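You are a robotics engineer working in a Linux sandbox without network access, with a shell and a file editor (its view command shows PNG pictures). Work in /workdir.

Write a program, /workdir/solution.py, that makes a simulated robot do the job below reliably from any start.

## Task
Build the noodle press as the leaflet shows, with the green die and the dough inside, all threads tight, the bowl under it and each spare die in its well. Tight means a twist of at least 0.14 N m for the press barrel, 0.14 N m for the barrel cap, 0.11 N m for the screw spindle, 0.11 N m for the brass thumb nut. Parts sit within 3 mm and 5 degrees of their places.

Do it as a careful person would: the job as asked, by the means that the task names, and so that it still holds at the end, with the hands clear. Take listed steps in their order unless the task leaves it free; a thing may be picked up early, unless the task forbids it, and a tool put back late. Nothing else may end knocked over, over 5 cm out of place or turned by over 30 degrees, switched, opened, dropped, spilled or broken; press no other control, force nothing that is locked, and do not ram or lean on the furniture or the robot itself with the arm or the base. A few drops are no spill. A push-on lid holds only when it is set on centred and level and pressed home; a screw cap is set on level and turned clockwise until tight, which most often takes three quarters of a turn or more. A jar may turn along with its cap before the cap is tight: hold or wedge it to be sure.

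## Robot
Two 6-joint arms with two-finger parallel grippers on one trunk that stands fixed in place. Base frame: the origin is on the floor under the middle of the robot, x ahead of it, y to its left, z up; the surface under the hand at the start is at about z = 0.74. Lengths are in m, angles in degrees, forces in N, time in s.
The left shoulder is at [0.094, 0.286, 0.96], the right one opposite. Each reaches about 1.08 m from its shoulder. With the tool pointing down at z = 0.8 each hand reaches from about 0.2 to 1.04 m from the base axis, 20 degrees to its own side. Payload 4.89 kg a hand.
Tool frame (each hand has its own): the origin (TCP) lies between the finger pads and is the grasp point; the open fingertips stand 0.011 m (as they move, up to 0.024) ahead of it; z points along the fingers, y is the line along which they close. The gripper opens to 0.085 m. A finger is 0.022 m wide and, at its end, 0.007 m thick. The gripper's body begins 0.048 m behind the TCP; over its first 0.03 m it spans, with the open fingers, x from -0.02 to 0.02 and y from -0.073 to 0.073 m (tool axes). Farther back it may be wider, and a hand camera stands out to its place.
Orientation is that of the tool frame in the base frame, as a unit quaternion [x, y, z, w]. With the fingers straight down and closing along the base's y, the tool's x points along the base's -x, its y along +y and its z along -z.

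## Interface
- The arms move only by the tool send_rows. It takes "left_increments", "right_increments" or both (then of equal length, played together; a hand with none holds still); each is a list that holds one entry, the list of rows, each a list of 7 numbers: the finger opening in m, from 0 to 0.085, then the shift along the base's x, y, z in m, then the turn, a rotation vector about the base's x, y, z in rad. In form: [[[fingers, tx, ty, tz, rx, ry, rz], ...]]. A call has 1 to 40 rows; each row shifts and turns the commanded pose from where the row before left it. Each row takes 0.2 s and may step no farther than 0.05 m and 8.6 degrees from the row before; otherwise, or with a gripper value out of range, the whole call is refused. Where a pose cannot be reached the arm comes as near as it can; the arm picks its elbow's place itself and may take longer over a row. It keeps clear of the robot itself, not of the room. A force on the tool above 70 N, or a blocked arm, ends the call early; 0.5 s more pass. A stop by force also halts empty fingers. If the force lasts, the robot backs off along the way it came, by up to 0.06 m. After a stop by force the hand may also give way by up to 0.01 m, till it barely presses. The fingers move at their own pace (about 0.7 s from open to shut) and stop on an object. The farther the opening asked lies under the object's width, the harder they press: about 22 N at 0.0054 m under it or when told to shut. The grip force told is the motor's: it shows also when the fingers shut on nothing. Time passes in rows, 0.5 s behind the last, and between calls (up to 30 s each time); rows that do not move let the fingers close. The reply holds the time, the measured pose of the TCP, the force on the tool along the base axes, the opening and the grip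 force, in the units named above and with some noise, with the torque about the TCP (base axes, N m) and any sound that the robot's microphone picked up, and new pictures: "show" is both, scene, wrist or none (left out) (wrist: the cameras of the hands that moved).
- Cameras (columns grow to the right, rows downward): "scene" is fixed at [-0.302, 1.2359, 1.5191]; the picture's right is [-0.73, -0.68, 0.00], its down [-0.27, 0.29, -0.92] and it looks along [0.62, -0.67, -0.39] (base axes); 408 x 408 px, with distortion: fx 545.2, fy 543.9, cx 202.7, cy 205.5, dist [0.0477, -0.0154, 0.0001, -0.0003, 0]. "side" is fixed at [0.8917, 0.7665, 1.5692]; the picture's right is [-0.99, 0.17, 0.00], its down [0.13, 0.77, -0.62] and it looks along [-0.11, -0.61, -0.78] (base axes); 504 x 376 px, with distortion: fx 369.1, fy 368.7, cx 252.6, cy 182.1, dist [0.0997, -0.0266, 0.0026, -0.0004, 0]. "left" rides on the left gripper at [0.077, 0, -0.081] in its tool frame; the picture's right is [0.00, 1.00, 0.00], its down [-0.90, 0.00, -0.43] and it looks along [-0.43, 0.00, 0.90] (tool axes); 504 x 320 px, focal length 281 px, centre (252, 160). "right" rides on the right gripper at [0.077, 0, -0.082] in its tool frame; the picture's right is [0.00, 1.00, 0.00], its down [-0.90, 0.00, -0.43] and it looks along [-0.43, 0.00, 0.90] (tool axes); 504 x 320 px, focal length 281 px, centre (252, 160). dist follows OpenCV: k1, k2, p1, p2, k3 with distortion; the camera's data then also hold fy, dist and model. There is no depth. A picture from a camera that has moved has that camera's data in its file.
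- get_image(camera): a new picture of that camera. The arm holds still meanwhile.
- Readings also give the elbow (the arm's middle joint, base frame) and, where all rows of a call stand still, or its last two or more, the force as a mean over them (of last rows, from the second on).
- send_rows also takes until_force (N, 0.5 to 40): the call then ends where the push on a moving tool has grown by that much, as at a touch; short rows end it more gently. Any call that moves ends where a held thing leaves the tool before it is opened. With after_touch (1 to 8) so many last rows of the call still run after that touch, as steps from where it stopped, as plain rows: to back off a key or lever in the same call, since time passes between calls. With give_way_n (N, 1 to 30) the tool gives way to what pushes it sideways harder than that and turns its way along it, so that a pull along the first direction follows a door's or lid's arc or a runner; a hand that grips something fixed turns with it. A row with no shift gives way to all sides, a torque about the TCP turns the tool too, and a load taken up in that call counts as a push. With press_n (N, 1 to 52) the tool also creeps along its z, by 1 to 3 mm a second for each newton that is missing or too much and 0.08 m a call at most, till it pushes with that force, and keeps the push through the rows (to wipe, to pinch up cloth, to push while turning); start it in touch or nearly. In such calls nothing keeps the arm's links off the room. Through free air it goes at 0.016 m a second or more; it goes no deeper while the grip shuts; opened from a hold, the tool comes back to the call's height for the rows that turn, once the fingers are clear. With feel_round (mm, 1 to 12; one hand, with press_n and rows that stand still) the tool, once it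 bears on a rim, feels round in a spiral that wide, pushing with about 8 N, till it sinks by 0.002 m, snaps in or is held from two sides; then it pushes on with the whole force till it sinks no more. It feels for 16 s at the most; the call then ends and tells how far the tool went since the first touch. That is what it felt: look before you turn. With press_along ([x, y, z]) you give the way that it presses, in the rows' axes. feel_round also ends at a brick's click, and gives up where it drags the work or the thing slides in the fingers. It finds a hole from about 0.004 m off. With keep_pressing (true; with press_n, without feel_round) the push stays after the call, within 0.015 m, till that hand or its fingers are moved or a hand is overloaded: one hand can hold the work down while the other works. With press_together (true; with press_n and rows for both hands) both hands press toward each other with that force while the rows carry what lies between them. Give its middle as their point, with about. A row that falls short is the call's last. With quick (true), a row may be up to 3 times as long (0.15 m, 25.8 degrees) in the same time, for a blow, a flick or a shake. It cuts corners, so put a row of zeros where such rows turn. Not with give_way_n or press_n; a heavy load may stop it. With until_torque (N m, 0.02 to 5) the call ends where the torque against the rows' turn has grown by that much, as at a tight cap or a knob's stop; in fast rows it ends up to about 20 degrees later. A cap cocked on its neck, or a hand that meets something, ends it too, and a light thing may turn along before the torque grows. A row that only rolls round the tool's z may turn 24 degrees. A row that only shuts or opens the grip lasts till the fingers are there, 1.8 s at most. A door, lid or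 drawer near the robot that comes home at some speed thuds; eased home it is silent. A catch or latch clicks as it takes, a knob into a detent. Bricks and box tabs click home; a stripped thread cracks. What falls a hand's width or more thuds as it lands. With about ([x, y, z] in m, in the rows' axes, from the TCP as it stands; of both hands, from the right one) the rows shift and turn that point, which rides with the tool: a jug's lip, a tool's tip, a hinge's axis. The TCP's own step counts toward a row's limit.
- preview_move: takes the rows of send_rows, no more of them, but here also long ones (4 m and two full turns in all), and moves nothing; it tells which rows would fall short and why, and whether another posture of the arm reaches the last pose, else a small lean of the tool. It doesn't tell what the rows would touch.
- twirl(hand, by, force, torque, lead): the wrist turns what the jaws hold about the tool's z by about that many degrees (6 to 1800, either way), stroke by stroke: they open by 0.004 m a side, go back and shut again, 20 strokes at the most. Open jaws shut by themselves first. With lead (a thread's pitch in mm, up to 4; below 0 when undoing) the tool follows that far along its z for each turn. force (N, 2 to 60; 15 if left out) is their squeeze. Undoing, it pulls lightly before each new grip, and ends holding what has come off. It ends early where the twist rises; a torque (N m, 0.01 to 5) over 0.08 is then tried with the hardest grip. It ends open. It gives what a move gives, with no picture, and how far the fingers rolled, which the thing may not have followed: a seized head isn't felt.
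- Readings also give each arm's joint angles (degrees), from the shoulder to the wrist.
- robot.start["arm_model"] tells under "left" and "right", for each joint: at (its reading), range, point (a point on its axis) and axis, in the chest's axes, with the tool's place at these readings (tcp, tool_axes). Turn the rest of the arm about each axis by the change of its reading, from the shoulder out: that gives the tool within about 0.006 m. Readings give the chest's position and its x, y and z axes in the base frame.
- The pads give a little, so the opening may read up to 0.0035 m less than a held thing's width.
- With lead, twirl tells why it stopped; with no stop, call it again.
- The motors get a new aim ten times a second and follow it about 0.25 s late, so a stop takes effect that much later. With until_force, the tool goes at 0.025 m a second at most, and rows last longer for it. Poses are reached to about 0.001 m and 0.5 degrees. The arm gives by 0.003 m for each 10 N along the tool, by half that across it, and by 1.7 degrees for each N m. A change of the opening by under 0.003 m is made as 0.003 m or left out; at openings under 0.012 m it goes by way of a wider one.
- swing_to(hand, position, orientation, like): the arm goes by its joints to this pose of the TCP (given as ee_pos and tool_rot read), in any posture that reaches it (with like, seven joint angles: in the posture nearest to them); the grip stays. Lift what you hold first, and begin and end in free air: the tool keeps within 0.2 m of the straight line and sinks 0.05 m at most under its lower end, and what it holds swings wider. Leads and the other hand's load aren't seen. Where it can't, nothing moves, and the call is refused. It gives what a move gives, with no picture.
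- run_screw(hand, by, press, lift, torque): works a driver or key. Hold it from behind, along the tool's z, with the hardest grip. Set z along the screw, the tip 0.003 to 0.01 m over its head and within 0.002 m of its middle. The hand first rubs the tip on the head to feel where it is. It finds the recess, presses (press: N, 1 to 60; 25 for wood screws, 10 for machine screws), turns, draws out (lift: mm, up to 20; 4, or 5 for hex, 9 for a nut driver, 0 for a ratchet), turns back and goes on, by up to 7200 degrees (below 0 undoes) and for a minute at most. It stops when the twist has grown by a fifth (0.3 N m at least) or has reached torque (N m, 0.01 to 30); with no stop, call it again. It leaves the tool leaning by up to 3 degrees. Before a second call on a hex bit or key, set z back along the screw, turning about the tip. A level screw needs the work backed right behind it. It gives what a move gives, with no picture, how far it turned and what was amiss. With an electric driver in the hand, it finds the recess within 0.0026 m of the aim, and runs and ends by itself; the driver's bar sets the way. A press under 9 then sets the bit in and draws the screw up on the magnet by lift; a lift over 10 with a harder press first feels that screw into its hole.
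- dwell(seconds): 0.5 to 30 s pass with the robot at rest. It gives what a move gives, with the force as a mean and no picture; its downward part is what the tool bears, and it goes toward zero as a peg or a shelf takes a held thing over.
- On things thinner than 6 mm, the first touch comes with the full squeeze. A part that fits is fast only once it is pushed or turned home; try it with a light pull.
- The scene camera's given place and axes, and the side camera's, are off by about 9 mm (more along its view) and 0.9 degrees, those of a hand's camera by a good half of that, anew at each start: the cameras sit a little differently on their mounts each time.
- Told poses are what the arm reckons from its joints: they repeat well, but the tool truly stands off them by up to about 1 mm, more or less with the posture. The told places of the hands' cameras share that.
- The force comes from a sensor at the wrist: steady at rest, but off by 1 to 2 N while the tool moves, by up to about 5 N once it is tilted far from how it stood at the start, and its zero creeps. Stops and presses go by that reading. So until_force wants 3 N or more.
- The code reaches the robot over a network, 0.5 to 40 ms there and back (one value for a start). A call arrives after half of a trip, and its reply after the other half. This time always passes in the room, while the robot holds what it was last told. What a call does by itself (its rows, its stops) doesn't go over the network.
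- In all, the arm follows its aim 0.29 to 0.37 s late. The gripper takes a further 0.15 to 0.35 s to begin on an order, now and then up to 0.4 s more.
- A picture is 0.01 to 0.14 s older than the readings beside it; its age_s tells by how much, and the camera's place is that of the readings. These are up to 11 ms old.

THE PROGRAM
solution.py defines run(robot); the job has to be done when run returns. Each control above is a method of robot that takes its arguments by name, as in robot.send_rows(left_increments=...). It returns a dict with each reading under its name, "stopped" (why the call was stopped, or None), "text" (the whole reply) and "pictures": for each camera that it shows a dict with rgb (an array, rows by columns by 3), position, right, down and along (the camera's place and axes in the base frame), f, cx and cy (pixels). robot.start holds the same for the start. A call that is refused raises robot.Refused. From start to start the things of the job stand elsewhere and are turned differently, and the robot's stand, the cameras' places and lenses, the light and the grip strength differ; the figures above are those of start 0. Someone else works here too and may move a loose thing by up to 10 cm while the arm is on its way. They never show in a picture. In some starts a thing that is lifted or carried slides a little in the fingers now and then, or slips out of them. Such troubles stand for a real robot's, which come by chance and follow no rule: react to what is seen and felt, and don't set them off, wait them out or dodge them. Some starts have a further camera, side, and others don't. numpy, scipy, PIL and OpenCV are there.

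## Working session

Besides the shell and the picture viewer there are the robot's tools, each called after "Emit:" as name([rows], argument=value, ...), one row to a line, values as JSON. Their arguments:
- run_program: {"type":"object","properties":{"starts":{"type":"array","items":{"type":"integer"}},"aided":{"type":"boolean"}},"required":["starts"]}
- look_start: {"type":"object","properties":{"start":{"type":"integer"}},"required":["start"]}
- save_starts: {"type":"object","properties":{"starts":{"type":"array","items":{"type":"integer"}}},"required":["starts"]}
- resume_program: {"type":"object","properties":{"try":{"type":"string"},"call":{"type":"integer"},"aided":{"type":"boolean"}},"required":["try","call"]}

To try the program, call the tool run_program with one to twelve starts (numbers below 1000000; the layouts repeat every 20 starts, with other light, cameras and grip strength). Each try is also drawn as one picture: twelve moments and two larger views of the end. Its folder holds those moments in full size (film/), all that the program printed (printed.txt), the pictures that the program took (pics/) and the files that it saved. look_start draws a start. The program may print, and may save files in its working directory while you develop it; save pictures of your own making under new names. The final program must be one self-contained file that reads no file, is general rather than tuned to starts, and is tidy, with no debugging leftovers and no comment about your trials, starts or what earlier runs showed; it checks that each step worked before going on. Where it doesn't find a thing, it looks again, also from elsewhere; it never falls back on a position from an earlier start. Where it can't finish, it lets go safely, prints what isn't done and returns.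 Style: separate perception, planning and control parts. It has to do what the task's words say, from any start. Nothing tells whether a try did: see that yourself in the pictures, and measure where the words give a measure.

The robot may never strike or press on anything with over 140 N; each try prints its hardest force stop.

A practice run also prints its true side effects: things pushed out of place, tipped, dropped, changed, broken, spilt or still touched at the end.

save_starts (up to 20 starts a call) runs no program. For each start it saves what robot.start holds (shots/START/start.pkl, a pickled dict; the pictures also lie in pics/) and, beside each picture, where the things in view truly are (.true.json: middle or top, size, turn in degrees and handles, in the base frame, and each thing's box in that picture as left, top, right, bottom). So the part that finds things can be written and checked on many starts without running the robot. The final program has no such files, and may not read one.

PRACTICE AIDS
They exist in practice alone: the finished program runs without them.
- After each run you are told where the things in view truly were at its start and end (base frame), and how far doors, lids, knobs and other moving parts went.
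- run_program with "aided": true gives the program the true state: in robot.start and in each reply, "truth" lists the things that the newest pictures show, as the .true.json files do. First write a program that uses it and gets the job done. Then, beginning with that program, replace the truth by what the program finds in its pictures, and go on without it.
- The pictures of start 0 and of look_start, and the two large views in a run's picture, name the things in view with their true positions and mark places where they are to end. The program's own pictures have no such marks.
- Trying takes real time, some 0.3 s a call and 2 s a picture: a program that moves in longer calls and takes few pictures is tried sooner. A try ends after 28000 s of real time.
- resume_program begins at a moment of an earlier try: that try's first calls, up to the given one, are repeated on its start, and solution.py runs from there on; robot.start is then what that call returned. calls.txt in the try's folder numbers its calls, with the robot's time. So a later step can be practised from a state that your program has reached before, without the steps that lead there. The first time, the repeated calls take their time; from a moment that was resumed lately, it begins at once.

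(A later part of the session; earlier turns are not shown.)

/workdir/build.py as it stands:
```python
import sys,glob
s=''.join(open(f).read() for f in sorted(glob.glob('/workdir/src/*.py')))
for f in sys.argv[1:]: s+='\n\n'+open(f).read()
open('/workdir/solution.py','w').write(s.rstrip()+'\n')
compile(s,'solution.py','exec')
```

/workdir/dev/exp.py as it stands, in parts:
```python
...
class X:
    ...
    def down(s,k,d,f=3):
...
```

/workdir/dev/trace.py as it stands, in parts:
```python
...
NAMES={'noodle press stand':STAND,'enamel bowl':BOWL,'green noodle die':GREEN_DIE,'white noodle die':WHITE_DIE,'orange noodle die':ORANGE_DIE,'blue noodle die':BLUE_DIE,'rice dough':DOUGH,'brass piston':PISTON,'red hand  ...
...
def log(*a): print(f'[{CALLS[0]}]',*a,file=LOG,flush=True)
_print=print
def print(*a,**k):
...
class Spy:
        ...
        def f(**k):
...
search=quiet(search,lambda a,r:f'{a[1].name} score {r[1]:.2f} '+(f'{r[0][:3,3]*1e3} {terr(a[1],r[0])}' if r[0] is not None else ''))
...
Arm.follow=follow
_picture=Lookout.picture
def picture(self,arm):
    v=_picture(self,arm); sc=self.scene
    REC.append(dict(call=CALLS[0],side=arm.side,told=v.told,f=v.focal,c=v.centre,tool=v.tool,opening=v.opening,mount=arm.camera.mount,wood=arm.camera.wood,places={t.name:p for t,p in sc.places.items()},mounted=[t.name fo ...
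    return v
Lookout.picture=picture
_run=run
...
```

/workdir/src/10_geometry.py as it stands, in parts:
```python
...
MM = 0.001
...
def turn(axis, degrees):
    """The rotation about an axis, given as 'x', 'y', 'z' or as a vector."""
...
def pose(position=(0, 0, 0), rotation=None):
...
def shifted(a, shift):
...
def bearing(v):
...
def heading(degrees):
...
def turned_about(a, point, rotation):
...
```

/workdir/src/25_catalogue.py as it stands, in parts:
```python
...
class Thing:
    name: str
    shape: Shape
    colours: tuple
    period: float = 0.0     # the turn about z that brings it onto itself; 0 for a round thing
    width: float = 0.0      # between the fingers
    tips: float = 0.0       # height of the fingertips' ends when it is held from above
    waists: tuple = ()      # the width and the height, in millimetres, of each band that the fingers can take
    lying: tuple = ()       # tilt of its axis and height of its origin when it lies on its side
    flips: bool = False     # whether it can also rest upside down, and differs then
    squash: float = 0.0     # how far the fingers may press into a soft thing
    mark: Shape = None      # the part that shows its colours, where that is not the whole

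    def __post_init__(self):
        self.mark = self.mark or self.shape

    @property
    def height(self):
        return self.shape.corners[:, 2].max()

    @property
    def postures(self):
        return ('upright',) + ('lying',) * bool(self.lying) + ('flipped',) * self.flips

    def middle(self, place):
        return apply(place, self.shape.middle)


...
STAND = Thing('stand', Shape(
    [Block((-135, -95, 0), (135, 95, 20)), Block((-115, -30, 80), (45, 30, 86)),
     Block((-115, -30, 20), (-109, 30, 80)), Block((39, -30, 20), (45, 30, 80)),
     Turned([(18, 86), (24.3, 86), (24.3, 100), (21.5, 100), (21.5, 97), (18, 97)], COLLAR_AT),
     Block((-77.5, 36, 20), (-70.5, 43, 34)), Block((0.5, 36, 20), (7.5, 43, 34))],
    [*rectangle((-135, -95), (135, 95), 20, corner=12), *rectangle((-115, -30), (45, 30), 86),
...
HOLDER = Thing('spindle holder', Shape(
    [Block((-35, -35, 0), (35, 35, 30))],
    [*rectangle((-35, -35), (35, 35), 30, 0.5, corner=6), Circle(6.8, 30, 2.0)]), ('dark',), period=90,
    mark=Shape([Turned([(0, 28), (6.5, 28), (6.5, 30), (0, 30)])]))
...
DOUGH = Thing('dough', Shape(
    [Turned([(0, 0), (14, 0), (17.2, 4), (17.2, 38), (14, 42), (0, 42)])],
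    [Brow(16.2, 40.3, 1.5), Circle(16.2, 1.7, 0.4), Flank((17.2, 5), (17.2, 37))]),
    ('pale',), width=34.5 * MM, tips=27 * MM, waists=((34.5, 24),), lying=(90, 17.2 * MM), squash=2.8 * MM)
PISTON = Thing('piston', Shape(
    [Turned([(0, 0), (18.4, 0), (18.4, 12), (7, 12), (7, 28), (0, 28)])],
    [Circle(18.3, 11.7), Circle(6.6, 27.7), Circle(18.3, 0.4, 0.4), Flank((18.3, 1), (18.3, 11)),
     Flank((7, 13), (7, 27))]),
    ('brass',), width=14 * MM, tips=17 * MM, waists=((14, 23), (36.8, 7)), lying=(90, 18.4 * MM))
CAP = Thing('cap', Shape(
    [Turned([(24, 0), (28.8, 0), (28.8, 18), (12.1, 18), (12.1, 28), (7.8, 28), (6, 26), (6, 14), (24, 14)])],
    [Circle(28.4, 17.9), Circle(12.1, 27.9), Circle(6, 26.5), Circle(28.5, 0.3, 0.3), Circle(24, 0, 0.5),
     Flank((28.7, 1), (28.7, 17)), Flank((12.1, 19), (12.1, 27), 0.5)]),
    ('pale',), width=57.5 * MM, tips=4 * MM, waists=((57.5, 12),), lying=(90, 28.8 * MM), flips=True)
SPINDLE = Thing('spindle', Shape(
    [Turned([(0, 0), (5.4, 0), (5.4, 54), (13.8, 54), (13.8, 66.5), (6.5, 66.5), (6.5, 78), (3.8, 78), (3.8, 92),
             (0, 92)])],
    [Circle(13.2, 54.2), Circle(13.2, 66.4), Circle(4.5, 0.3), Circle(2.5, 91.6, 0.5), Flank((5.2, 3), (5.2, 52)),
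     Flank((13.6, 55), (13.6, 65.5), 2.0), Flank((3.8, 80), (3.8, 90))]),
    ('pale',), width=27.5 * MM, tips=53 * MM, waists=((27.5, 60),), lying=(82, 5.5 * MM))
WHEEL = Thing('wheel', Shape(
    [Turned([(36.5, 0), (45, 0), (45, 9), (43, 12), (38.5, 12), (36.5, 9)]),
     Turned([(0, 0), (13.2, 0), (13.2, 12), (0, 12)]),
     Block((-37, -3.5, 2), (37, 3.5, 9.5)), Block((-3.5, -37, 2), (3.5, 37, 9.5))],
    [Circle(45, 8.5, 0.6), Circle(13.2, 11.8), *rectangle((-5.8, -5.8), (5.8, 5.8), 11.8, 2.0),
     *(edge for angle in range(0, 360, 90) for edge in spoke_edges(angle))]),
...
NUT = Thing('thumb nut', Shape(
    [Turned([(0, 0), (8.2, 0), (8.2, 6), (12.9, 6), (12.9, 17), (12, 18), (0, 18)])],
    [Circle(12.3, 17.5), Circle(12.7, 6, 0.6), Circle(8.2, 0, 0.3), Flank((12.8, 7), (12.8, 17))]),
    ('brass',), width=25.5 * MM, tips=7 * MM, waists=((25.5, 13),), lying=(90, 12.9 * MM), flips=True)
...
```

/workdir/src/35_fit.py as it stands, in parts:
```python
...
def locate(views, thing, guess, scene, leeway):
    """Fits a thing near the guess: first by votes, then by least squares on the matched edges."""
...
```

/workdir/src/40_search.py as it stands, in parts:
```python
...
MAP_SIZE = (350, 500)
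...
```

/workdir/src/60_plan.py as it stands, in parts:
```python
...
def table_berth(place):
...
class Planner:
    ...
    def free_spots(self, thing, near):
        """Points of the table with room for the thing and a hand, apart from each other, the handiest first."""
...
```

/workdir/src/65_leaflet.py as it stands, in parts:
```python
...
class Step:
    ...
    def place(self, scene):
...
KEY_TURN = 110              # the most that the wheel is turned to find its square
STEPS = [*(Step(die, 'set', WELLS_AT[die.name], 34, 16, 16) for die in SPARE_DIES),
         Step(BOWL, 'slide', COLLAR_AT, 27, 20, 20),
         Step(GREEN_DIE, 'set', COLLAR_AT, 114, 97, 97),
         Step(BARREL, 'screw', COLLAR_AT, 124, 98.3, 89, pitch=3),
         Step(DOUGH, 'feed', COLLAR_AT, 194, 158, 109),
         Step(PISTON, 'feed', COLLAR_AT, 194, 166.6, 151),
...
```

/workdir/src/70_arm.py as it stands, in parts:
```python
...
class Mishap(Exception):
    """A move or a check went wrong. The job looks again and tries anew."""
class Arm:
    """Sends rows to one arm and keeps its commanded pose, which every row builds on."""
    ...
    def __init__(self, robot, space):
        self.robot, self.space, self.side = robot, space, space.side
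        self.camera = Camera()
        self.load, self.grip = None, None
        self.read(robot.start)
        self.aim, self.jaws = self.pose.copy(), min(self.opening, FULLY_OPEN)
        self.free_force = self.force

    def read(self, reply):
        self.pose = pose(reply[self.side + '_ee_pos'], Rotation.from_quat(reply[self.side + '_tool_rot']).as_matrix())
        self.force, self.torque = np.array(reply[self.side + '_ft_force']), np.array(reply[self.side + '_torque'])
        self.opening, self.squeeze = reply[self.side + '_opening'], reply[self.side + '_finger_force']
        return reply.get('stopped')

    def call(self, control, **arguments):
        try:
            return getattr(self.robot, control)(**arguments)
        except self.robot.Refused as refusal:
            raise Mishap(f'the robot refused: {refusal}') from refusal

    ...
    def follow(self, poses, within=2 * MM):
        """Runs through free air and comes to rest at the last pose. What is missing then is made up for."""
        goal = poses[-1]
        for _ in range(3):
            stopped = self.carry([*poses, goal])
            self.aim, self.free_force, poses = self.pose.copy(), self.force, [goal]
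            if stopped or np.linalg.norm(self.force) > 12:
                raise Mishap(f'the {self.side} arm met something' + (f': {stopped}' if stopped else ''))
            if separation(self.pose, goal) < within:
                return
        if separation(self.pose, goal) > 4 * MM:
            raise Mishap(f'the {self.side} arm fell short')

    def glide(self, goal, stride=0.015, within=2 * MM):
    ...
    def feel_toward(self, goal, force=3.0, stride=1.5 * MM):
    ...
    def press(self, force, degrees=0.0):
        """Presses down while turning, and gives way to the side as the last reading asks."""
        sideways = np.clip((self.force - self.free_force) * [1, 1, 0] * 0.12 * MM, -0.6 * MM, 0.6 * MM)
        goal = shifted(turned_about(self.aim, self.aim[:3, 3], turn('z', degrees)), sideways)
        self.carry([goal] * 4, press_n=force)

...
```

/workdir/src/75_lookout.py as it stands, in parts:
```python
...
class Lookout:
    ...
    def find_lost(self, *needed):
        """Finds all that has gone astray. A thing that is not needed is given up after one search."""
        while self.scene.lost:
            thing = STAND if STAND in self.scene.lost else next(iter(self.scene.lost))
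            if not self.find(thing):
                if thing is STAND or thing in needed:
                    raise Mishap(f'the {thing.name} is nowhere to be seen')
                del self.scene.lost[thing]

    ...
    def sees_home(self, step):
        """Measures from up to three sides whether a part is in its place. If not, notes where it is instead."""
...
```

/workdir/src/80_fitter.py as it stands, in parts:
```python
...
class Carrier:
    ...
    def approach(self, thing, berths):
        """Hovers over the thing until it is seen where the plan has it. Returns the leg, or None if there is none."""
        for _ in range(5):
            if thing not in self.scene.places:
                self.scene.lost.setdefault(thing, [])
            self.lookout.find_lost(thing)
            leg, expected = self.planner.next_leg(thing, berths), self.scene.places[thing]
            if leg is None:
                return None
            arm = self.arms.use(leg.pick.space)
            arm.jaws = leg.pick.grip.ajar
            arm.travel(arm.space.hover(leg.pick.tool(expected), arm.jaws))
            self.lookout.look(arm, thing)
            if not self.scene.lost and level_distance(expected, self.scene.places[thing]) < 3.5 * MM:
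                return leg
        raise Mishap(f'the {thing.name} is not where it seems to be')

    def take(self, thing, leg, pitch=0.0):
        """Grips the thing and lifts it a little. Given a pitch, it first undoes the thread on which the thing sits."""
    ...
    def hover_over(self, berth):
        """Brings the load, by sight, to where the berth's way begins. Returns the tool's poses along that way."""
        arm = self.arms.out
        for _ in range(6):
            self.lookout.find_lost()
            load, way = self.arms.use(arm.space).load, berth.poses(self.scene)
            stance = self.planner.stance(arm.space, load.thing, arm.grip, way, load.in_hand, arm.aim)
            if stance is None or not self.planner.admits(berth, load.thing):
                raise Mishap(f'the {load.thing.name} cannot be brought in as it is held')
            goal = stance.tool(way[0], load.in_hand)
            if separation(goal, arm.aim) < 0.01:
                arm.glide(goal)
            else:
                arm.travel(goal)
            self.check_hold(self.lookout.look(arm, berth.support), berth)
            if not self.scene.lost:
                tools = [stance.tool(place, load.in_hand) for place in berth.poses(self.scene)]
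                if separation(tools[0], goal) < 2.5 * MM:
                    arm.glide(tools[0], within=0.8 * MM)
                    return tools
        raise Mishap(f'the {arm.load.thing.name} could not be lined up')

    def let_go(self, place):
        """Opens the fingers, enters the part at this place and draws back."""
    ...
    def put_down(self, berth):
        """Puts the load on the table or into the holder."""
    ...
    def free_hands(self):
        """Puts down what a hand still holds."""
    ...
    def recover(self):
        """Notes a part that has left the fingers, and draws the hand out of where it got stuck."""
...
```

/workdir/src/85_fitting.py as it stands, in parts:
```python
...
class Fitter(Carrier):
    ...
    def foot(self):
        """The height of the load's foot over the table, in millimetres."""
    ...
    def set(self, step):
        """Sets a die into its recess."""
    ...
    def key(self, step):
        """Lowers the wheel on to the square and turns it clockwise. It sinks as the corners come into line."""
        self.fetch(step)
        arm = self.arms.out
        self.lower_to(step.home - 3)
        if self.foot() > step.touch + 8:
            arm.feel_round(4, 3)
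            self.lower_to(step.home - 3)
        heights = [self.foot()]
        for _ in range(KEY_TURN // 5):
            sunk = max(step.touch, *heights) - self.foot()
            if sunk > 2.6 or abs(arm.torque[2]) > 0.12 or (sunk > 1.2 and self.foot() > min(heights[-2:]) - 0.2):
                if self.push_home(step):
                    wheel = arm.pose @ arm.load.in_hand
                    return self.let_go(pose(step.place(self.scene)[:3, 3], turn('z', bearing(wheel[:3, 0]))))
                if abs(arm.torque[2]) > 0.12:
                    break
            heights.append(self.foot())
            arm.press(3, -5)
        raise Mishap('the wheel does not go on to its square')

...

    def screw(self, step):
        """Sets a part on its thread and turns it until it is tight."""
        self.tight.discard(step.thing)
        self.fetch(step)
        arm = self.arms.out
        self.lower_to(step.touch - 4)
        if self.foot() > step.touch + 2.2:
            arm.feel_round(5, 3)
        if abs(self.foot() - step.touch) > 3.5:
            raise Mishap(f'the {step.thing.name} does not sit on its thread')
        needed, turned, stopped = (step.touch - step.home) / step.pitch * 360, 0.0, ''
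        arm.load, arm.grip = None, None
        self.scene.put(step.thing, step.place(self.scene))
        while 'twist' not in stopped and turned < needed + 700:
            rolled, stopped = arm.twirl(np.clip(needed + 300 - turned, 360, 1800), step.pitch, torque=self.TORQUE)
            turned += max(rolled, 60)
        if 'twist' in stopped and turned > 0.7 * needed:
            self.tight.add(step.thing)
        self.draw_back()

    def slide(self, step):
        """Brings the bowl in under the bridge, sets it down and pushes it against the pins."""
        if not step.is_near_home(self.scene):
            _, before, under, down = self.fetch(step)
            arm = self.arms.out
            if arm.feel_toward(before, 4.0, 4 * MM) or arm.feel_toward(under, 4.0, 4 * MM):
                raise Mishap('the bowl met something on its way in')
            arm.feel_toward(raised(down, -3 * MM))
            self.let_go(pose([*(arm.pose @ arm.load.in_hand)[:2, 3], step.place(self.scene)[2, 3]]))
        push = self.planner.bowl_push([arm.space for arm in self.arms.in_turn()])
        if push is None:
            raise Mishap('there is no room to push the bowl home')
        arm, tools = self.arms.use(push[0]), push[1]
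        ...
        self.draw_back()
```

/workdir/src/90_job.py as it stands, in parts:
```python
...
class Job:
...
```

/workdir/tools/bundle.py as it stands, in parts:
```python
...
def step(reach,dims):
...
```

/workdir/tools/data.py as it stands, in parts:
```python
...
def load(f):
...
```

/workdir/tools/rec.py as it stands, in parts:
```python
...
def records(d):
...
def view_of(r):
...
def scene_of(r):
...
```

```bash
cd /workdir && python3 - <<'EOF'
def sub(path,old,new):
    s=open(path).read(); assert s.count(old)==1,(path,old,s.count(old)); open(path,'w').write(s.replace(old,new))
sub('src/85_fitting.py',"""            if arm.feel_toward(before, 4.0, 4 * MM) or arm.feel_toward(under, 4.0, 4 * MM):
                raise Mishap('the bowl met something on its way in')
""","""            if arm.feel_toward(before, 4.0, 4 * MM):
                raise Mishap('the bowl met something before the stand')
            if arm.feel_toward(under, 4.0, 4 * MM):
                arm.glide(before)
                raise Mishap('the bowl met something under the bridge')
""")
sub('src/80_fitter.py',"""            if thing not in self.scene.places:
                self.scene.lost.setdefault(thing, [])
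            self.lookout.find_lost(thing)
""","""            self.lookout.find_lost(thing, *[HOLDER] * (thing is SPINDLE))
""")
sub('src/80_fitter.py',"""            self.lookout.find_lost()
            load, way""","""            self.lookout.find_lost(berth.support or STAND)
            load, way""")
sub('src/75_lookout.py',"""        while self.scene.lost:
""","""        for thing in set(needed) - set(self.scene.places):
            self.scene.lost.setdefault(thing, [])
        while self.scene.lost:
""")
EOF
cat > /tmp/neg.py <<'EOF'
exec(open('/workdir/tools/rec.py').read())
S={s.thing:s for s in STEPS}
for st in range(130,140):
    R=records(f'runs/023_start{st}'); out=[]
    def last_before(name):
        i=next((i for i,r in enumerate(R) if name in r['mounted']),None); return i and R[i-1]
    for pic,thing in (('barrel',DOUGH),('dough',DOUGH),('dough',PISTON),('piston',PISTON),('piston',CAP),('cap',CAP),('cap',SPINDLE),('spindle',SPINDLE),('spindle',WHEEL),('wheel',WHEEL),('wheel',NUT),('thumb nut',NUT)):
        r=last_before(pic)
        if not r: continue
        sc=scene_of(r); home=S[thing].place(sc)
        if thing.period and pic==thing.name: home=pose(home[:3,3],sc.places[thing][:3,:3])
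        s=locate([view_of(r)],thing,home,sc,S[thing].leeway)
        out.append(f"{'+' if pic==thing.name else '-'}{thing.name[:3]} {s.support:.2f}/{(s.place-home)[2,3]*1e3:.0f}")
    print(st,' '.join(out))
EOF
python3 /tmp/neg.py
```

```text
130 -dou 0.06/6 +dou 0.86/-0 -pis 0.20/-9 +pis 0.68/-0 -cap 0.23/8 +cap 0.79/-0 -spi 0.16/-4 +spi 0.70/2 -whe 0.29/-5 +whe 0.64/2 -thu 0.58/-15
131 -dou 0.08/8 +dou 0.68/3 -pis 0.29/-3 +pis 0.59/4 -cap 0.33/-15 +cap 0.74/-0 -spi 0.27/0 +spi 0.72/1 -whe 0.38/-11 +whe 0.64/2 -thu 0.61/-13
132 -dou 0.14/4 +dou 0.75/-1 -pis 0.27/-7 +pis 0.36/-4 -cap 0.38/-14 +cap 0.34/-13 -spi 0.29/12 +spi 0.37/4 -whe 0.30/-8 +whe 0.44/11 -thu 0.63/-3
133 -dou 0.16/12 +dou 0.83/3 -pis 0.31/-13 +pis 0.63/-0 -cap 0.31/-1 +cap 0.82/-1 -spi 0.22/0 +spi 0.67/1 -whe 0.27/4 +whe 0.61/2 -thu 0.64/-15
134 -dou 0.07/12 +dou 0.78/2 -pis 0.18/-5 +pis 0.46/3 -cap 0.24/-15 +cap 0.71/-0 -spi 0.29/12 +spi 0.70/1 -whe 0.34/-13
135 -dou 0.09/-8 +dou 0.45/12 -pis 0.29/-4 +pis 0.82/1 -cap 0.32/-15 +cap 0.76/-1 -spi 0.31/-4 +spi 0.71/0 -whe 0.44/-11
136 -dou 0.12/-7 +dou 0.84/-0 -pis 0.23/-9 +pis 0.68/-1 -cap 0.32/-16 +cap 0.75/-0 -spi 0.17/-3 +spi 0.62/1 -whe 0.36/-12 +whe 0.63/1 -thu 0.64/-16
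137 -dou 0.07/-12 +dou 0.46/-4 -pis 0.38/-12 +pis 0.13/4 -cap 0.13/1 +cap 0.12/4 -spi 0.23/12 +spi 0.16/-1 -whe 0.26/9 +whe 0.15/-8 -thu 0.17/-12
138 -dou 0.16/-0 +dou 0.69/-0 -pis 0.22/-12 +pis 0.73/-0 -cap 0.35/5 +cap 0.74/0 -spi 0.18/0 +spi 0.66/4 -whe 0.36/-8 +whe 0.66/3 -thu 0.68/-14
139 -dou 0.07/-7 +dou 0.86/3 -pis 0.31/-4 +pis 0.51/1 -cap 0.21/-13 +cap 0.76/0 -spi 0.26/-8 +spi 0.74/2 -whe 0.40/-11
```

```bash
cd /workdir && python3 - <<'EOF'
t=open('dev/trace.py').read()
t=t.replace("""_picture=Lookout.picture
def picture(self,arm):
    v=_picture(self,arm); sc=self.scene
""","""_picture=Arm.picture
def picture(arm):
    v=_picture(arm); sc=arm.space.scene
""").replace("Lookout.picture=picture","Arm.picture=picture").replace("top=None))","top=sc.top if len(REC)==30 else None,calibrated=arm.camera.calibrated))")
open('dev/trace.py','w').write(t)
EOF
cat > dev/restore.py <<'EOF'

# dev: rebuild a Job from a record of an earlier try (for resume_program)
def restored(robot,folder,call):
    st=dict(pickle.load(open('/workdir/shots/10/start.pkl','rb'))); st.update(robot.start); st['arm_model']=pickle.load(open('/workdir/shots/10/start.pkl','rb'))['arm_model']; robot.start=st
    R=[r for r in pickle.load(open(f'/workdir/runs/{folder}/rec.pkl','rb'))]; T={t.name:t for t in NAMES.values()}
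    job=Job(robot); past=[r for r in R if r['call']<=call]; r=past[-1]; nxt=next((q for q in R if q['call']>call),r)
    for arm in job.arms.both:
        q=[q for q in R if q['side']==arm.side][-1]; arm.camera.mount,arm.camera.wood,arm.camera.calibrated=q['mount'],q['wood'],True
        if arm.side==r['side']: job.arms.out=arm
    job.scene.places={T[n]:p for n,p in nxt['places'].items()}; job.scene.mounted=[T[n] for n in nxt['mounted']]
    job.scene.top=next((q['top'] for q in R if q['top'] is not None),np.ones(MAP_SIZE[::-1],np.uint8)); CALLS[0]=call
    return job
def run(robot):
    try: experiment(Spy(robot))
    except Exception: log(traceback.format_exc()); _print(traceback.format_exc()[-700:])
    pickle.dump(REC,open('rec.pkl','wb')); _print('calls',CALLS[0],'s',round(time.time()-T0))
EOF
cat > dev/e13.py <<'EOF'
def experiment(robot):
    job=restored(robot,'023_start135',258); f=job.fitter; step=STEPS[-2]; rng=np.random.default_rng(1)
    fetch=f.fetch; off=[None]
    def shaky(step):
        tools=fetch(step); arm=job.arms.out
        arm.glide(shifted(arm.aim,[*off[0]*MM,0]),within=.8*MM); return tools
    f.fetch=shaky
    for k in range(8):
        off[0]=heading(k*135)[:2]*(1.5 if k else 0); c=CALLS[0]
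        try:
            f.key(step); ok=job.lookout.sees_home(step); _print(k,off[0],'ok',ok,TRUTH[WHEEL]['centre'],TRUTH[WHEEL]['tilt'],TRUTH[SPINDLE]['yaw'] if SPINDLE in TRUTH else '',CALLS[0]-c)
            spot=job.planner.free_spots(WHEEL,np.array([.6,-.2,.74]))[0]
            leg=f.approach(WHEEL,[table_berth(pose(spot,turn('z',a))) for a in (0,30,60)]); f.take(WHEEL,leg); f.put_down(leg.berth)
            job.scene.places[SPINDLE]
        except Mishap as m:
            _print(k,off[0],'MISHAP',m); f.recover(); f.free_hands()
EOF
python3 build.py dev/trace.py dev/restore.py dev/e13.py
```

```text
(no output)
```

Emit:
resume_program(try="023_start135", call=258, aided=true)

```text
start 135: the program ran to its end; ended at 896 s after 22 calls; force stops 0; side effects: none; picture: runs/025_start135/film.png
truly, at the start (base frame, m): noodle press stand middle [0.81, 0.012, 0.79], turned 90.0 degrees; enamel bowl middle [0.664, 0.235, 0.762], turned -93.0 degrees; green noodle die middle [0.822, -0.376, 0.746], turned 149.0 degrees; white noodle die middle [0.503, 0.008, 0.746], turned 170.0 degrees; orange noodle die middle [0.767, -0.249, 0.746], turned 82.0 degrees; blue noodle die middle [0.6, -0.145, 0.746], turned 164.0 degrees; rice dough middle [0.704, 0.381, 0.761], turned 151.0 degrees; brass piston middle [0.633, 0.042, 0.754], turned 74.0 degrees; red hand wheel middle [0.609, -0.448, 0.746], turned 151.0 degrees; press barrel middle [0.884, 0.202, 0.767], turned -160.0 degrees; barrel cap middle [0.547, 0.205, 0.754], turned 156.0 degrees; screw spindle middle [0.677, -0.052, 0.752], turned -6.0 degrees; brass thumb nut middle [0.565, 0.002, 0.749], turned -50.0 degrees; spindle holder middle [0.635, -0.24, 0.755], turned -90.0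 degrees; green saucer middle [0.77, 0.3, 0.743], turned -90.0 degrees
truly, at the end (base frame, m): noodle press stand middle [0.81, 0.012, 0.79], turned 90.0 degrees; enamel bowl middle [0.809, -0.024, 0.782], turned -74.0 degrees; green noodle die middle [0.81, -0.022, 0.843], turned 149.0 degrees; white noodle die middle [0.869, 0.109, 0.762], turned -145.0 degrees; orange noodle die middle [0.81, 0.111, 0.762], turned 66.0 degrees; blue noodle die middle [0.75, 0.111, 0.762], turned 134.0 degrees; rice dough middle [0.81, -0.022, 0.87], turned 149.0 degrees; brass piston middle [0.81, -0.022, 0.905], turned 74.0 degrees; red hand wheel middle [0.81, -0.022, 0.994], turned -105.0 degrees; press barrel middle [0.81, -0.023, 0.875], turned -14.0 degrees; barrel cap middle [0.81, -0.023, 0.923], turned 156.0 degrees; screw spindle middle [0.81, -0.023, 0.967], turned -16.0 degrees; brass thumb nut middle [0.565, 0.002, 0.749], turned -50.0 degrees; leaflet middle [1.057, -0.176, 0.873], turned -92.0 degrees; spindle holder middle [0.635, -0.24, 0.755], turned -90.0 degrees
0 [0. 0.] ok True [0.81, -0.022, 0.994] 0 -16.0 22
Traceback (most recent call last):
  File "solution.py", line 2236, in run
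    try: experiment(Spy(robot))
         ~~~~~~~~~~^^^^^^^^^^^^
  File "solution.py", line 2252, in experiment
    spot=job.planner.free_spots(WHEEL,np.array([.6,-.2,.74]))[0]
         ^^^^^^^^^^^
AttributeError: 'Job' object has no attribute 'planner'

calls 280 s 711
```

```bash
cd /workdir && sed -i 's/job.planner/f.planner/' dev/e13.py && python3 build.py dev/trace.py dev/restore.py dev/e13.py
```

```text
(no output)
```

Emit:
resume_program(try="023_start135", call=258, aided=true)

```text
start 135: the program ran to its end; ended at 1513 s after 362 calls; force stops 0; side effects: none; picture: runs/026_start135/film.png
truly, at the start (base frame, m): noodle press stand middle [0.81, 0.012, 0.79], turned 90.0 degrees; enamel bowl middle [0.664, 0.235, 0.762], turned -93.0 degrees; green noodle die middle [0.822, -0.376, 0.746], turned 149.0 degrees; white noodle die middle [0.503, 0.008, 0.746], turned 170.0 degrees; orange noodle die middle [0.767, -0.249, 0.746], turned 82.0 degrees; blue noodle die middle [0.6, -0.145, 0.746], turned 164.0 degrees; rice dough middle [0.704, 0.381, 0.761], turned 151.0 degrees; brass piston middle [0.633, 0.042, 0.754], turned 74.0 degrees; red hand wheel middle [0.609, -0.448, 0.746], turned 151.0 degrees; press barrel middle [0.884, 0.202, 0.767], turned -160.0 degrees; barrel cap middle [0.547, 0.205, 0.754], turned 156.0 degrees; screw spindle middle [0.677, -0.052, 0.752], turned -6.0 degrees; brass thumb nut middle [0.565, 0.002, 0.749], turned -50.0 degrees; spindle holder middle [0.635, -0.24, 0.755], turned -90.0 degrees; green saucer middle [0.77, 0.3, 0.743], turned -90.0 degrees
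truly, at the end (base frame, m): noodle press stand middle [0.81, 0.013, 0.79], turned 90.0 degrees; enamel bowl middle [0.809, -0.024, 0.782], turned -74.0 degrees; orange noodle die middle [0.81, 0.111, 0.762], turned 66.0 degrees; blue noodle die middle [0.75, 0.111, 0.762], turned 134.0 degrees; red hand wheel middle [0.6, -0.101, 0.746], turned 90.0 degrees; press barrel middle [0.81, -0.022, 0.875], turned -14.0 degrees; barrel cap middle [0.81, -0.022, 0.923], turned 156.0 degrees; screw spindle middle [0.81, -0.022, 0.967], turned -16.0 degrees; brass thumb nut middle [0.565, 0.002, 0.749], turned -50.0 degrees; spindle holder middle [0.635, -0.24, 0.755], turned -90.0 degrees
0 [0. 0.] ok True [0.81, -0.022, 0.994] 0 -16.0 22
1 [-1.1  1.1] ok True [0.81, -0.022, 0.994] 0 -16.0 25
2 [-0.  -1.5] ok True [0.81, -0.023, 0.994] 0 -16.0 22
3 [1.1 1.1] MISHAP the wheel does not go on to its square
4 [-1.5  0. ] ok True [0.81, -0.023, 0.994] 0 -16.0 23
5 [ 1.1 -1.1] ok True [0.81, -0.023, 0.994] 0 -16.0 24
6 [0.  1.5] ok True [0.81, -0.022, 0.994] 0 -16.0 26
7 [-1.1 -1.1] ok True [0.809, -0.023, 0.994] 0 -16.0 24
calls 620 s 716
```

```bash
cd /workdir && cat > tools/wheel.py <<'EOF'
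import sys,re
out=[]
for l in open(sys.argv[1]):
    if '>> take wheel' in l and out: print(' '.join(out)); out=[]
    m=re.search(r"\{([^}]*)\} \d+ \[ *([-\d.]+) +([-\d.]+) +([-\d.]+) *\] F \[ *([-\d.]+) +([-\d.]+) +([-\d.]+) *\]( T (\S+))?",l)
    if m and 265<float(m[4])<300 and ('press' in m[1] or 'until' in m[1]) and 'open 3' in l:
        k='FR' if 'feel' in m[1] else ('P' if 'press' in m[1] else 'U')+m[1].split(': ')[1].replace('.0','')
        out.append(f"{k}:{float(m[4])-200:.1f}"+(f"({float(m[2])%10:.1f},{float(m[3])%10:.1f}|{m[5]},{m[6]}|{m[9]})" if len(sys.argv)>2 and m[9] else ''))
print(' '.join(out))
EOF
python3 tools/wheel.py runs/026_start135/log.txt | grep P; python3 tools/wheel.py runs/026_start135/log.txt v | grep P | sed -n 4p; grep " miss " runs/026_start135/log.txt | awk '{print $NF}' | sort | uniq -c;  grep " miss " runs/026_start135/log.txt | sed -n 30,50p | cut -d' ' -f5- | tr '\n' ';'
```

```text
U3:82.8 P3:82.6 P3:81.9 P3:80.4 P3:78.2 P5:74.6
U3:85.2 P3:85.2 P3:84.4 P3:82.8 P3:82.6 P5:81.8 P8:81.5 P11:73.7
U3:83.0 P3:82.6 P3:81.8 P3:80.5 P3:77.2 P5:73.6
U3:84.7 P3:84.7 P3:83.9 P3:83.0 P3:82.5 P3:82.9 P5:81.7 P8:81.5 P11:81.5 P13:81.5 P3:82.2 P5:82.1 P8:82.1 P11:82.1 P13:82.1 P3:82.7 P5:82.6 P8:82.5 P11:82.4 P13:82.4 P3:83.1 P5:83.0 P8:82.9 P11:82.9 P13:82.9 P3:83.3 P5:83.3 P8:83.2 P11:83.2 P13:83.1 P3:83.5 P5:83.5 P8:83.4 P11:83.3 P13:83.3 P3:83.6 P3:83.6 P3:83.6 P3:83.6 P3:83.5 P5:83.4 P8:83.3 P11:83.3 P13:83.3 P3:83.2 P5:83.2 P8:83.1 P11:83.1 P13:83.0 P3:82.9 P5:82.9 P8:82.8 P11:82.6 P13:82.6 P3:82.4 P3:81.8 P5:81.8 P8:81.7 P11:81.7 P13:81.6 P3:81.3 P5:81.3 P8:81.3 P11:81.2 P13:80.9 U7:80.4
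U3:83.8 P3:83.7 P3:82.7 P3:82.3 P3:82.2 P5:82.0 P8:75.5
U3:82.8 P3:82.3 P3:81.6 P3:80.5 P3:77.4 P5:73.5
U3:84.2 P3:84.2 P3:83.2 P3:82.4 P3:82.3 P5:81.6 P8:81.2 P11:81.1 P13:72.9
U3:83.2 P3:82.9 P3:82.1 P3:80.3 P5:77.3 P8:73.3
U3:84.7 P3:84.7(1.0,0.4|0.2,-0.1|-0.01) P3:83.9(0.8,9.6|0.2,-2.2|-0.02) P3:83.0(0.7,9.3|-0.1,-1.1|-0.01) P3:82.5(0.7,8.9|-0.7,-2.7|0.0) P3:82.9(0.4,8.9|-1.5,-2.5|-0.01) P5:81.7(9.7,8.2|-2.,-3.1|0.01) P8:81.5(9.3,8.0|0.9,-0.9|0.03) P11:81.5(9.2,8.0|0.8,-0.8|0.05) P13:81.5(9.5,8.0|-1.8,-1.9|0.06) P3:82.2(9.2,7.9|1.,-0.9|-0.01) P5:82.1(9.2,7.9|0.5,-0.4|0.0) P8:82.1(9.2,7.9|0.3,-0.5|0.02) P11:82.1(9.2,7.9|0.2,-0.4|0.04) P13:82.1(9.4,7.8|-1.4,-0.2|0.05) P3:82.7(9.4,7.9|0.5,-0.1|0.0) P5:82.6(9.4,7.9|0.7,-0.1|0.0) P8:82.5(9.3,7.8|0.8,0.|0.02) P11:82.4(9.3,7.8|0.7,-0.3|0.04) P13:82.4(9.3,7.8|0.6,-0.5|0.05) P3:83.1(9.2,7.9|0.8,-0.1|-0.01) P5:83.0(9.2,7.9|1.,-0.1|-0.02) P8:82.9(9.2,7.9|0.4,-0.1|0.0) P11:82.9(9.3,7.8|-1.2,0.2|0.01) P13:82.9(9.1,7.9|0.4,-0.3|0.02) P3:83.3(9.0,7.9|0.8,-0.5|-0.02) P5:83.3(9.0,7.9|0.3,-0.6|-0.02) P8:83.2(8.9,7.9|0.3,-0.6|0.0) P11:83.2(8.9,7.9|0.3,-0.7|0.01) P13:83.1(8.9,7.9|-0.1,-0.6|0.01) P3:83.5(9.1,8.0|0.6,0.4|-0.03) P5:83.5(9.0,7.9|0.6,0.4|-0.03) P8:83.4(9.0,7.9|0.5,0.1|-0.02) P11:83.3(8.9,7.9|0.8,0.2|-0.02) P13:83.3(8.9,7.9|0.5,0.|-0.01) P3:83.6(9.1,8.0|0.8,-0.2|-0.03) P3:83.6(9.0,8.0|1.2,0.3|-0.03) P3:83.6(9.0,8.0|1.3,-0.3|-0.03) P3:83.6(9.1,8.0|0.3,-0.1|-0.03) P3:83.5(9.1,8.0|0.3,-0.1|-0.03) P5:83.4(9.1,8.0|0.4,0.2|-0.03) P8:83.3(9.2,7.9|-1.4,0.6|-0.04) P11:83.3(9.0,7.9|0.2,0.1|-0.04) P13:83.3(8.9,7.9|0.5,-0.1|-0.05) P3:83.2(9.0,8.0|0.7,0.3|-0.05) P5:83.2(9.0,8.0|0.5,0.4|-0.05) P8:83.1(9.0,8.0|0.6,0.1|-0.05) P11:83.1(9.0,8.0|0.5,0.|-0.06) P13:83.0(8.9,8.0|0.2,-0.1|-0.06) P3:82.9(9.0,7.9|0.8,-0.1|-0.03) P5:82.9(9.0,7.9|0.9,0.|-0.03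) P8:82.8(9.0,7.9|0.9,0.1|-0.05) P11:82.6(9.0,8.0|0.7,0.|-0.06) P13:82.6(9.2,7.9|-1.2,0.4|-0.07) P3:82.4(9.1,8.1|1.1,0.1|-0.03) P3:81.8(9.2,8.1|1.1,-0.2|-0.04) P5:81.8(9.4,8.1|-0.5,0.3|-0.04) P8:81.7(9.2,8.1|0.8,-0.3|-0.06) P11:81.7(9.1,8.1|0.9,-0.3|-0.07) P13:81.6(9.2,8.1|-0.9,0.1|-0.1) P3:81.3(9.1,8.1|1.3,0.3|-0.04) P5:81.3(8.9,8.1|1.2,0.3|-0.05) P8:81.3(9.1,8.0|-0.6,0.7|-0.06) P11:81.2(9.0,8.1|1.1,0.4|-0.1) P13:80.9(9.0,8.1|1.3,0.6|-0.15) U7:80.4
     93 n1
      6 n2
      2 n3
miss [ 0.4  0.4 -0. ] 0.1° n1;miss [ 0.  -0.1 -0.1] 0.2° n1;miss [-0.2  0.5 -0.1] 0.0° n1;miss [ 0.1  0.  -0.8] 0.0° n1;miss [-0.3  0.2 -0.2] 0.3° n1;miss [ 0.4 -0.3  0.2] 0.2° n1;miss [-0.3  0.1 -0.6] 0.4° n1;miss [0.3 0.3 0.1] 0.3° n1;miss [-0.3 -0.5 -0.1] 0.6° n1;miss [-0.   0.5 -0.7] 0.0° n1;miss [-0.1 -0.4  0.3] 0.2° n1;miss [ 0.5 -0.   0.4] 0.2° n1;miss [-0.   0.  -0.6] 0.2° n1;miss [-0.   0.4  0.1] 0.3° n1;miss [0.4 0.2 0.6] 0.5° n2;miss [ 0.5 -0.3  0.2] 0.0° n3;miss [0.8 0.5 0.4] 0.3° n1;miss [-0.3 -0.2 -0. ] 0.3° n1;miss [-0.2 -0.2 -0.3] 0.4° n1;miss [-0.3 -0.6 -0.3] 0.0° n1;miss [-0.1  0.4 -0.2] 0.1° n1;
```

```bash
cd /workdir && python3 - <<'EOF'
def sub(path,old,new):
    s=open(path).read(); assert s.count(old)==1,(path,old,s.count(old)); open(path,'w').write(s.replace(old,new))
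p='src/70_arm.py'
sub(p,"""        self.free_force = self.force

""","""        self.free_wrench = self.wrench

""")
sub(p,"""        self.force, self.torque = np.array(reply[self.side + '_ft_force']), np.array(reply[self.side + '_torque'])
""","""        self.wrench = np.r_[reply[self.side + '_ft_force'], reply[self.side + '_torque']]
""")
sub(p,"""    def call(self""","""    @property
    def felt(self):
        \"\"\"The force and the torque on the tool, counted from when it last stood in free air.\"\"\"
        return self.wrench - self.free_wrench

    def call(self""")
sub(p,"""            self.aim, self.free_force, poses = self.pose.copy(), self.force, [goal]
            if stopped or np.linalg.norm(self.force) > 12:
""","""            self.aim, self.free_wrench, poses = self.pose.copy(), self.wrench, [goal]
            if stopped or np.linalg.norm(self.wrench[:3]) > 12:
""")
sub(p,"np.clip((self.force - self.free_force) * [1, 1, 0] * 0.12 * MM, -0.6 * MM, 0.6 * MM)","np.clip(self.felt[:3] * [0.12, 0.12, 0], -0.6, 0.6) * MM")
p='src/85_fitting.py'
s=open(p).read(); a=s.index("        heights = [self.foot()]"); b=s.index("    def screw(")
s=s[:a]+'''        for force in (4, 7, 7):
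            arm.press(force)
        heights = [self.foot()]
        for _ in range(KEY_TURN // 5):
            sunk, stalled = max(step.touch, *heights) - self.foot(), self.foot() > min(heights[-2:]) - 0.2
            if sunk > 2.6 or (sunk > 1.2 and stalled) or abs(arm.felt[5]) > 0.12:
                if self.push_home(step):
                    wheel = arm.pose @ arm.load.in_hand
                    return self.let_go(pose(step.place(self.scene)[:3, 3], turn('z', bearing(wheel[:3, 0]))))
                if abs(arm.felt[5]) > 0.12:
                    break
            heights.append(self.foot())
            arm.press(4, -5)
        raise Mishap('the wheel does not go on to its square')

    def push_home(self, step):
        """Pushes firmly and yields to the twist that the corners give. Returns whether the load is down."""
        arm = self.arms.out
        for force in (6, 9, 12, 12, 12, 12):
            if self.foot() > step.home + 2.5:
                arm.press(force, 2.5 * np.sign(arm.felt[5]) * (abs(arm.felt[5]) > 0.03))
        return self.foot() <= step.home + 2.5

'''+s[b:]
open(p,'w').write(s)
e=open('dev/e13.py').read()
e=e.replace("range(8)","range(12)").replace("heading(k*135)[:2]*(1.5 if k else 0)","heading(45+k*135)[:2]*1.5").replace("arm.glide(shifted(arm.aim,[*off[0]*MM,0]),within=.8*MM)","arm.glide(shifted(turned_about(arm.aim,arm.aim[:3,3],turn('z',rng.uniform(-45,10))),[*off[0]*MM,0]),within=.8*MM)")
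open('dev/e13.py','w').write(e)
EOF
python3 build.py dev/trace.py dev/restore.py dev/e13.py
```

```text
(no output)
```

Emit:
resume_program(try="023_start135", call=258, aided=true)

```text
start 135: the program ran to its end; ended at 2083 s after 624 calls; force stops 0; side effects: none; picture: runs/027_start135/film.png
truly, at the start (base frame, m): noodle press stand middle [0.81, 0.012, 0.79], turned 90.0 degrees; enamel bowl middle [0.664, 0.235, 0.762], turned -93.0 degrees; green noodle die middle [0.822, -0.376, 0.746], turned 149.0 degrees; white noodle die middle [0.503, 0.008, 0.746], turned 170.0 degrees; orange noodle die middle [0.767, -0.249, 0.746], turned 82.0 degrees; blue noodle die middle [0.6, -0.145, 0.746], turned 164.0 degrees; rice dough middle [0.704, 0.381, 0.761], turned 151.0 degrees; brass piston middle [0.633, 0.042, 0.754], turned 74.0 degrees; red hand wheel middle [0.609, -0.448, 0.746], turned 151.0 degrees; press barrel middle [0.884, 0.202, 0.767], turned -160.0 degrees; barrel cap middle [0.547, 0.205, 0.754], turned 156.0 degrees; screw spindle middle [0.677, -0.052, 0.752], turned -6.0 degrees; brass thumb nut middle [0.565, 0.002, 0.749], turned -50.0 degrees; spindle holder middle [0.635, -0.24, 0.755], turned -90.0 degrees; green saucer middle [0.77, 0.3, 0.743], turned -90.0 degrees
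truly, at the end (base frame, m): noodle press stand middle [0.81, 0.013, 0.79], turned 90.0 degrees; enamel bowl middle [0.809, -0.024, 0.782], turned -74.0 degrees; white noodle die middle [0.869, 0.11, 0.762], turned -145.0 degrees; orange noodle die middle [0.81, 0.111, 0.762], turned 66.0 degrees; blue noodle die middle [0.75, 0.111, 0.762], turned 134.0 degrees; red hand wheel middle [0.81, -0.022, 0.994], turned -106.0 degrees; press barrel middle [0.81, -0.022, 0.875], turned -14.0 degrees; barrel cap middle [0.81, -0.022, 0.923], turned 156.0 degrees; screw spindle middle [0.81, -0.022, 0.967], turned -16.0 degrees; brass thumb nut middle [0.565, 0.002, 0.749], turned -50.0 degrees; spindle holder middle [0.635, -0.24, 0.755], turned -90.0 degrees; leaflet middle [1.057, -0.176, 0.873], turned -92.0 degrees
0 [1.1 1.1] ok True [0.81, -0.023, 0.994] 0 -16.0 40
1 [-1.5  0. ] ok True [0.81, -0.023, 0.994] 0 -16.0 33
2 [ 1.1 -1.1] ok True [0.81, -0.022, 0.994] 0 -16.0 34
3 [0.  1.5] ok True [0.81, -0.022, 0.994] 0 -16.0 30
4 [-1.1 -1.1] ok True [0.81, -0.022, 0.994] 0 -16.0 38
5 [ 1.5 -0. ] ok True [0.81, -0.022, 0.994] 0 -16.0 37
6 [-1.1  1.1] ok True [0.81, -0.023, 0.994] 0 -16.0 25
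7 [ 0.  -1.5] ok True [0.81, -0.023, 0.994] 0 -16.0 22
8 [1.1 1.1] ok True [0.81, -0.022, 0.994] 0 -16.0 23
8 [1.1 1.1] MISHAP the wheel is nowhere to be seen
9 [-1.5  0. ] MISHAP the wheel is nowhere to be seen
10 [ 1.1 -1.1] MISHAP the wheel is nowhere to be seen
11 [-0.   1.5] MISHAP the wheel is nowhere to be seen
calls 882 s 1507
```

```bash
cd /workdir && python3 tools/wheel.py runs/027_start135/log.txt | grep P
```

```text
U3:84.1 P4:83.1 P7:82.1 P7:81.9 P4:81.8 P4:82.4 P4:82.9 P4:83.4 P4:83.8 P4:84.0 P4:84.2 P4:84.2 P4:84.3 P4:84.2 P4:84.2 P4:84.0 P4:83.8 P4:83.3 P4:82.8 P4:82.3 P4:79.9 P6:75.5
U3:85.2 P4:85.1 P7:85.1 P7:85.1 P4:85.2 P4:85.2 P4:85.1 P4:83.8 P4:83.5 P4:82.9 P4:82.8 P6:82.2 P9:81.8 P12:78.3 P12:73.5
U3:82.8 P4:82.7 P7:82.6 P7:82.6 P4:83.0 P4:83.2 P4:83.5 P4:83.6 P4:83.6 P4:83.6 P4:83.5 P4:83.3 P4:83.1 P4:82.8 P4:82.3 P4:81.9 P4:79.7 P6:74.8
U3:84.8 P4:84.8 P7:84.7 P7:84.7 P4:84.5 P4:84.5 P4:84.5 P4:83.5 P4:82.6 P4:82.0 P6:81.6 P9:81.5 P12:73.1
U3:82.6 P4:82.7 P7:82.1 P7:82.1 P4:82.6 P4:83.1 P4:83.6 P4:83.8 P4:83.9 P4:84.0 P4:84.0 P4:83.9 P4:83.8 P4:83.7 P4:83.4 P4:82.9 P4:82.4 P4:82.1 P4:79.5 P6:73.5
U3:83.2 P4:82.8 P7:81.9 P7:81.5 P4:81.9 P4:82.6 P4:83.0 P4:83.1 P4:83.3 P4:83.5 P4:83.6 P4:83.6 P4:83.6 P4:83.5 P4:83.3 P4:83.1 P4:82.7 P4:82.5 P4:81.9 P4:80.1 P6:74.8
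U3:83.0 P4:82.7 P7:82.2 P7:82.2 P4:81.8 P4:81.2 P4:77.6 P6:72.8
U3:83.1 P4:82.3 P7:81.6 P7:80.7 P6:74.9
U3:83.9 P4:83.4 P7:82.1 P7:79.1 P6:75.8
```

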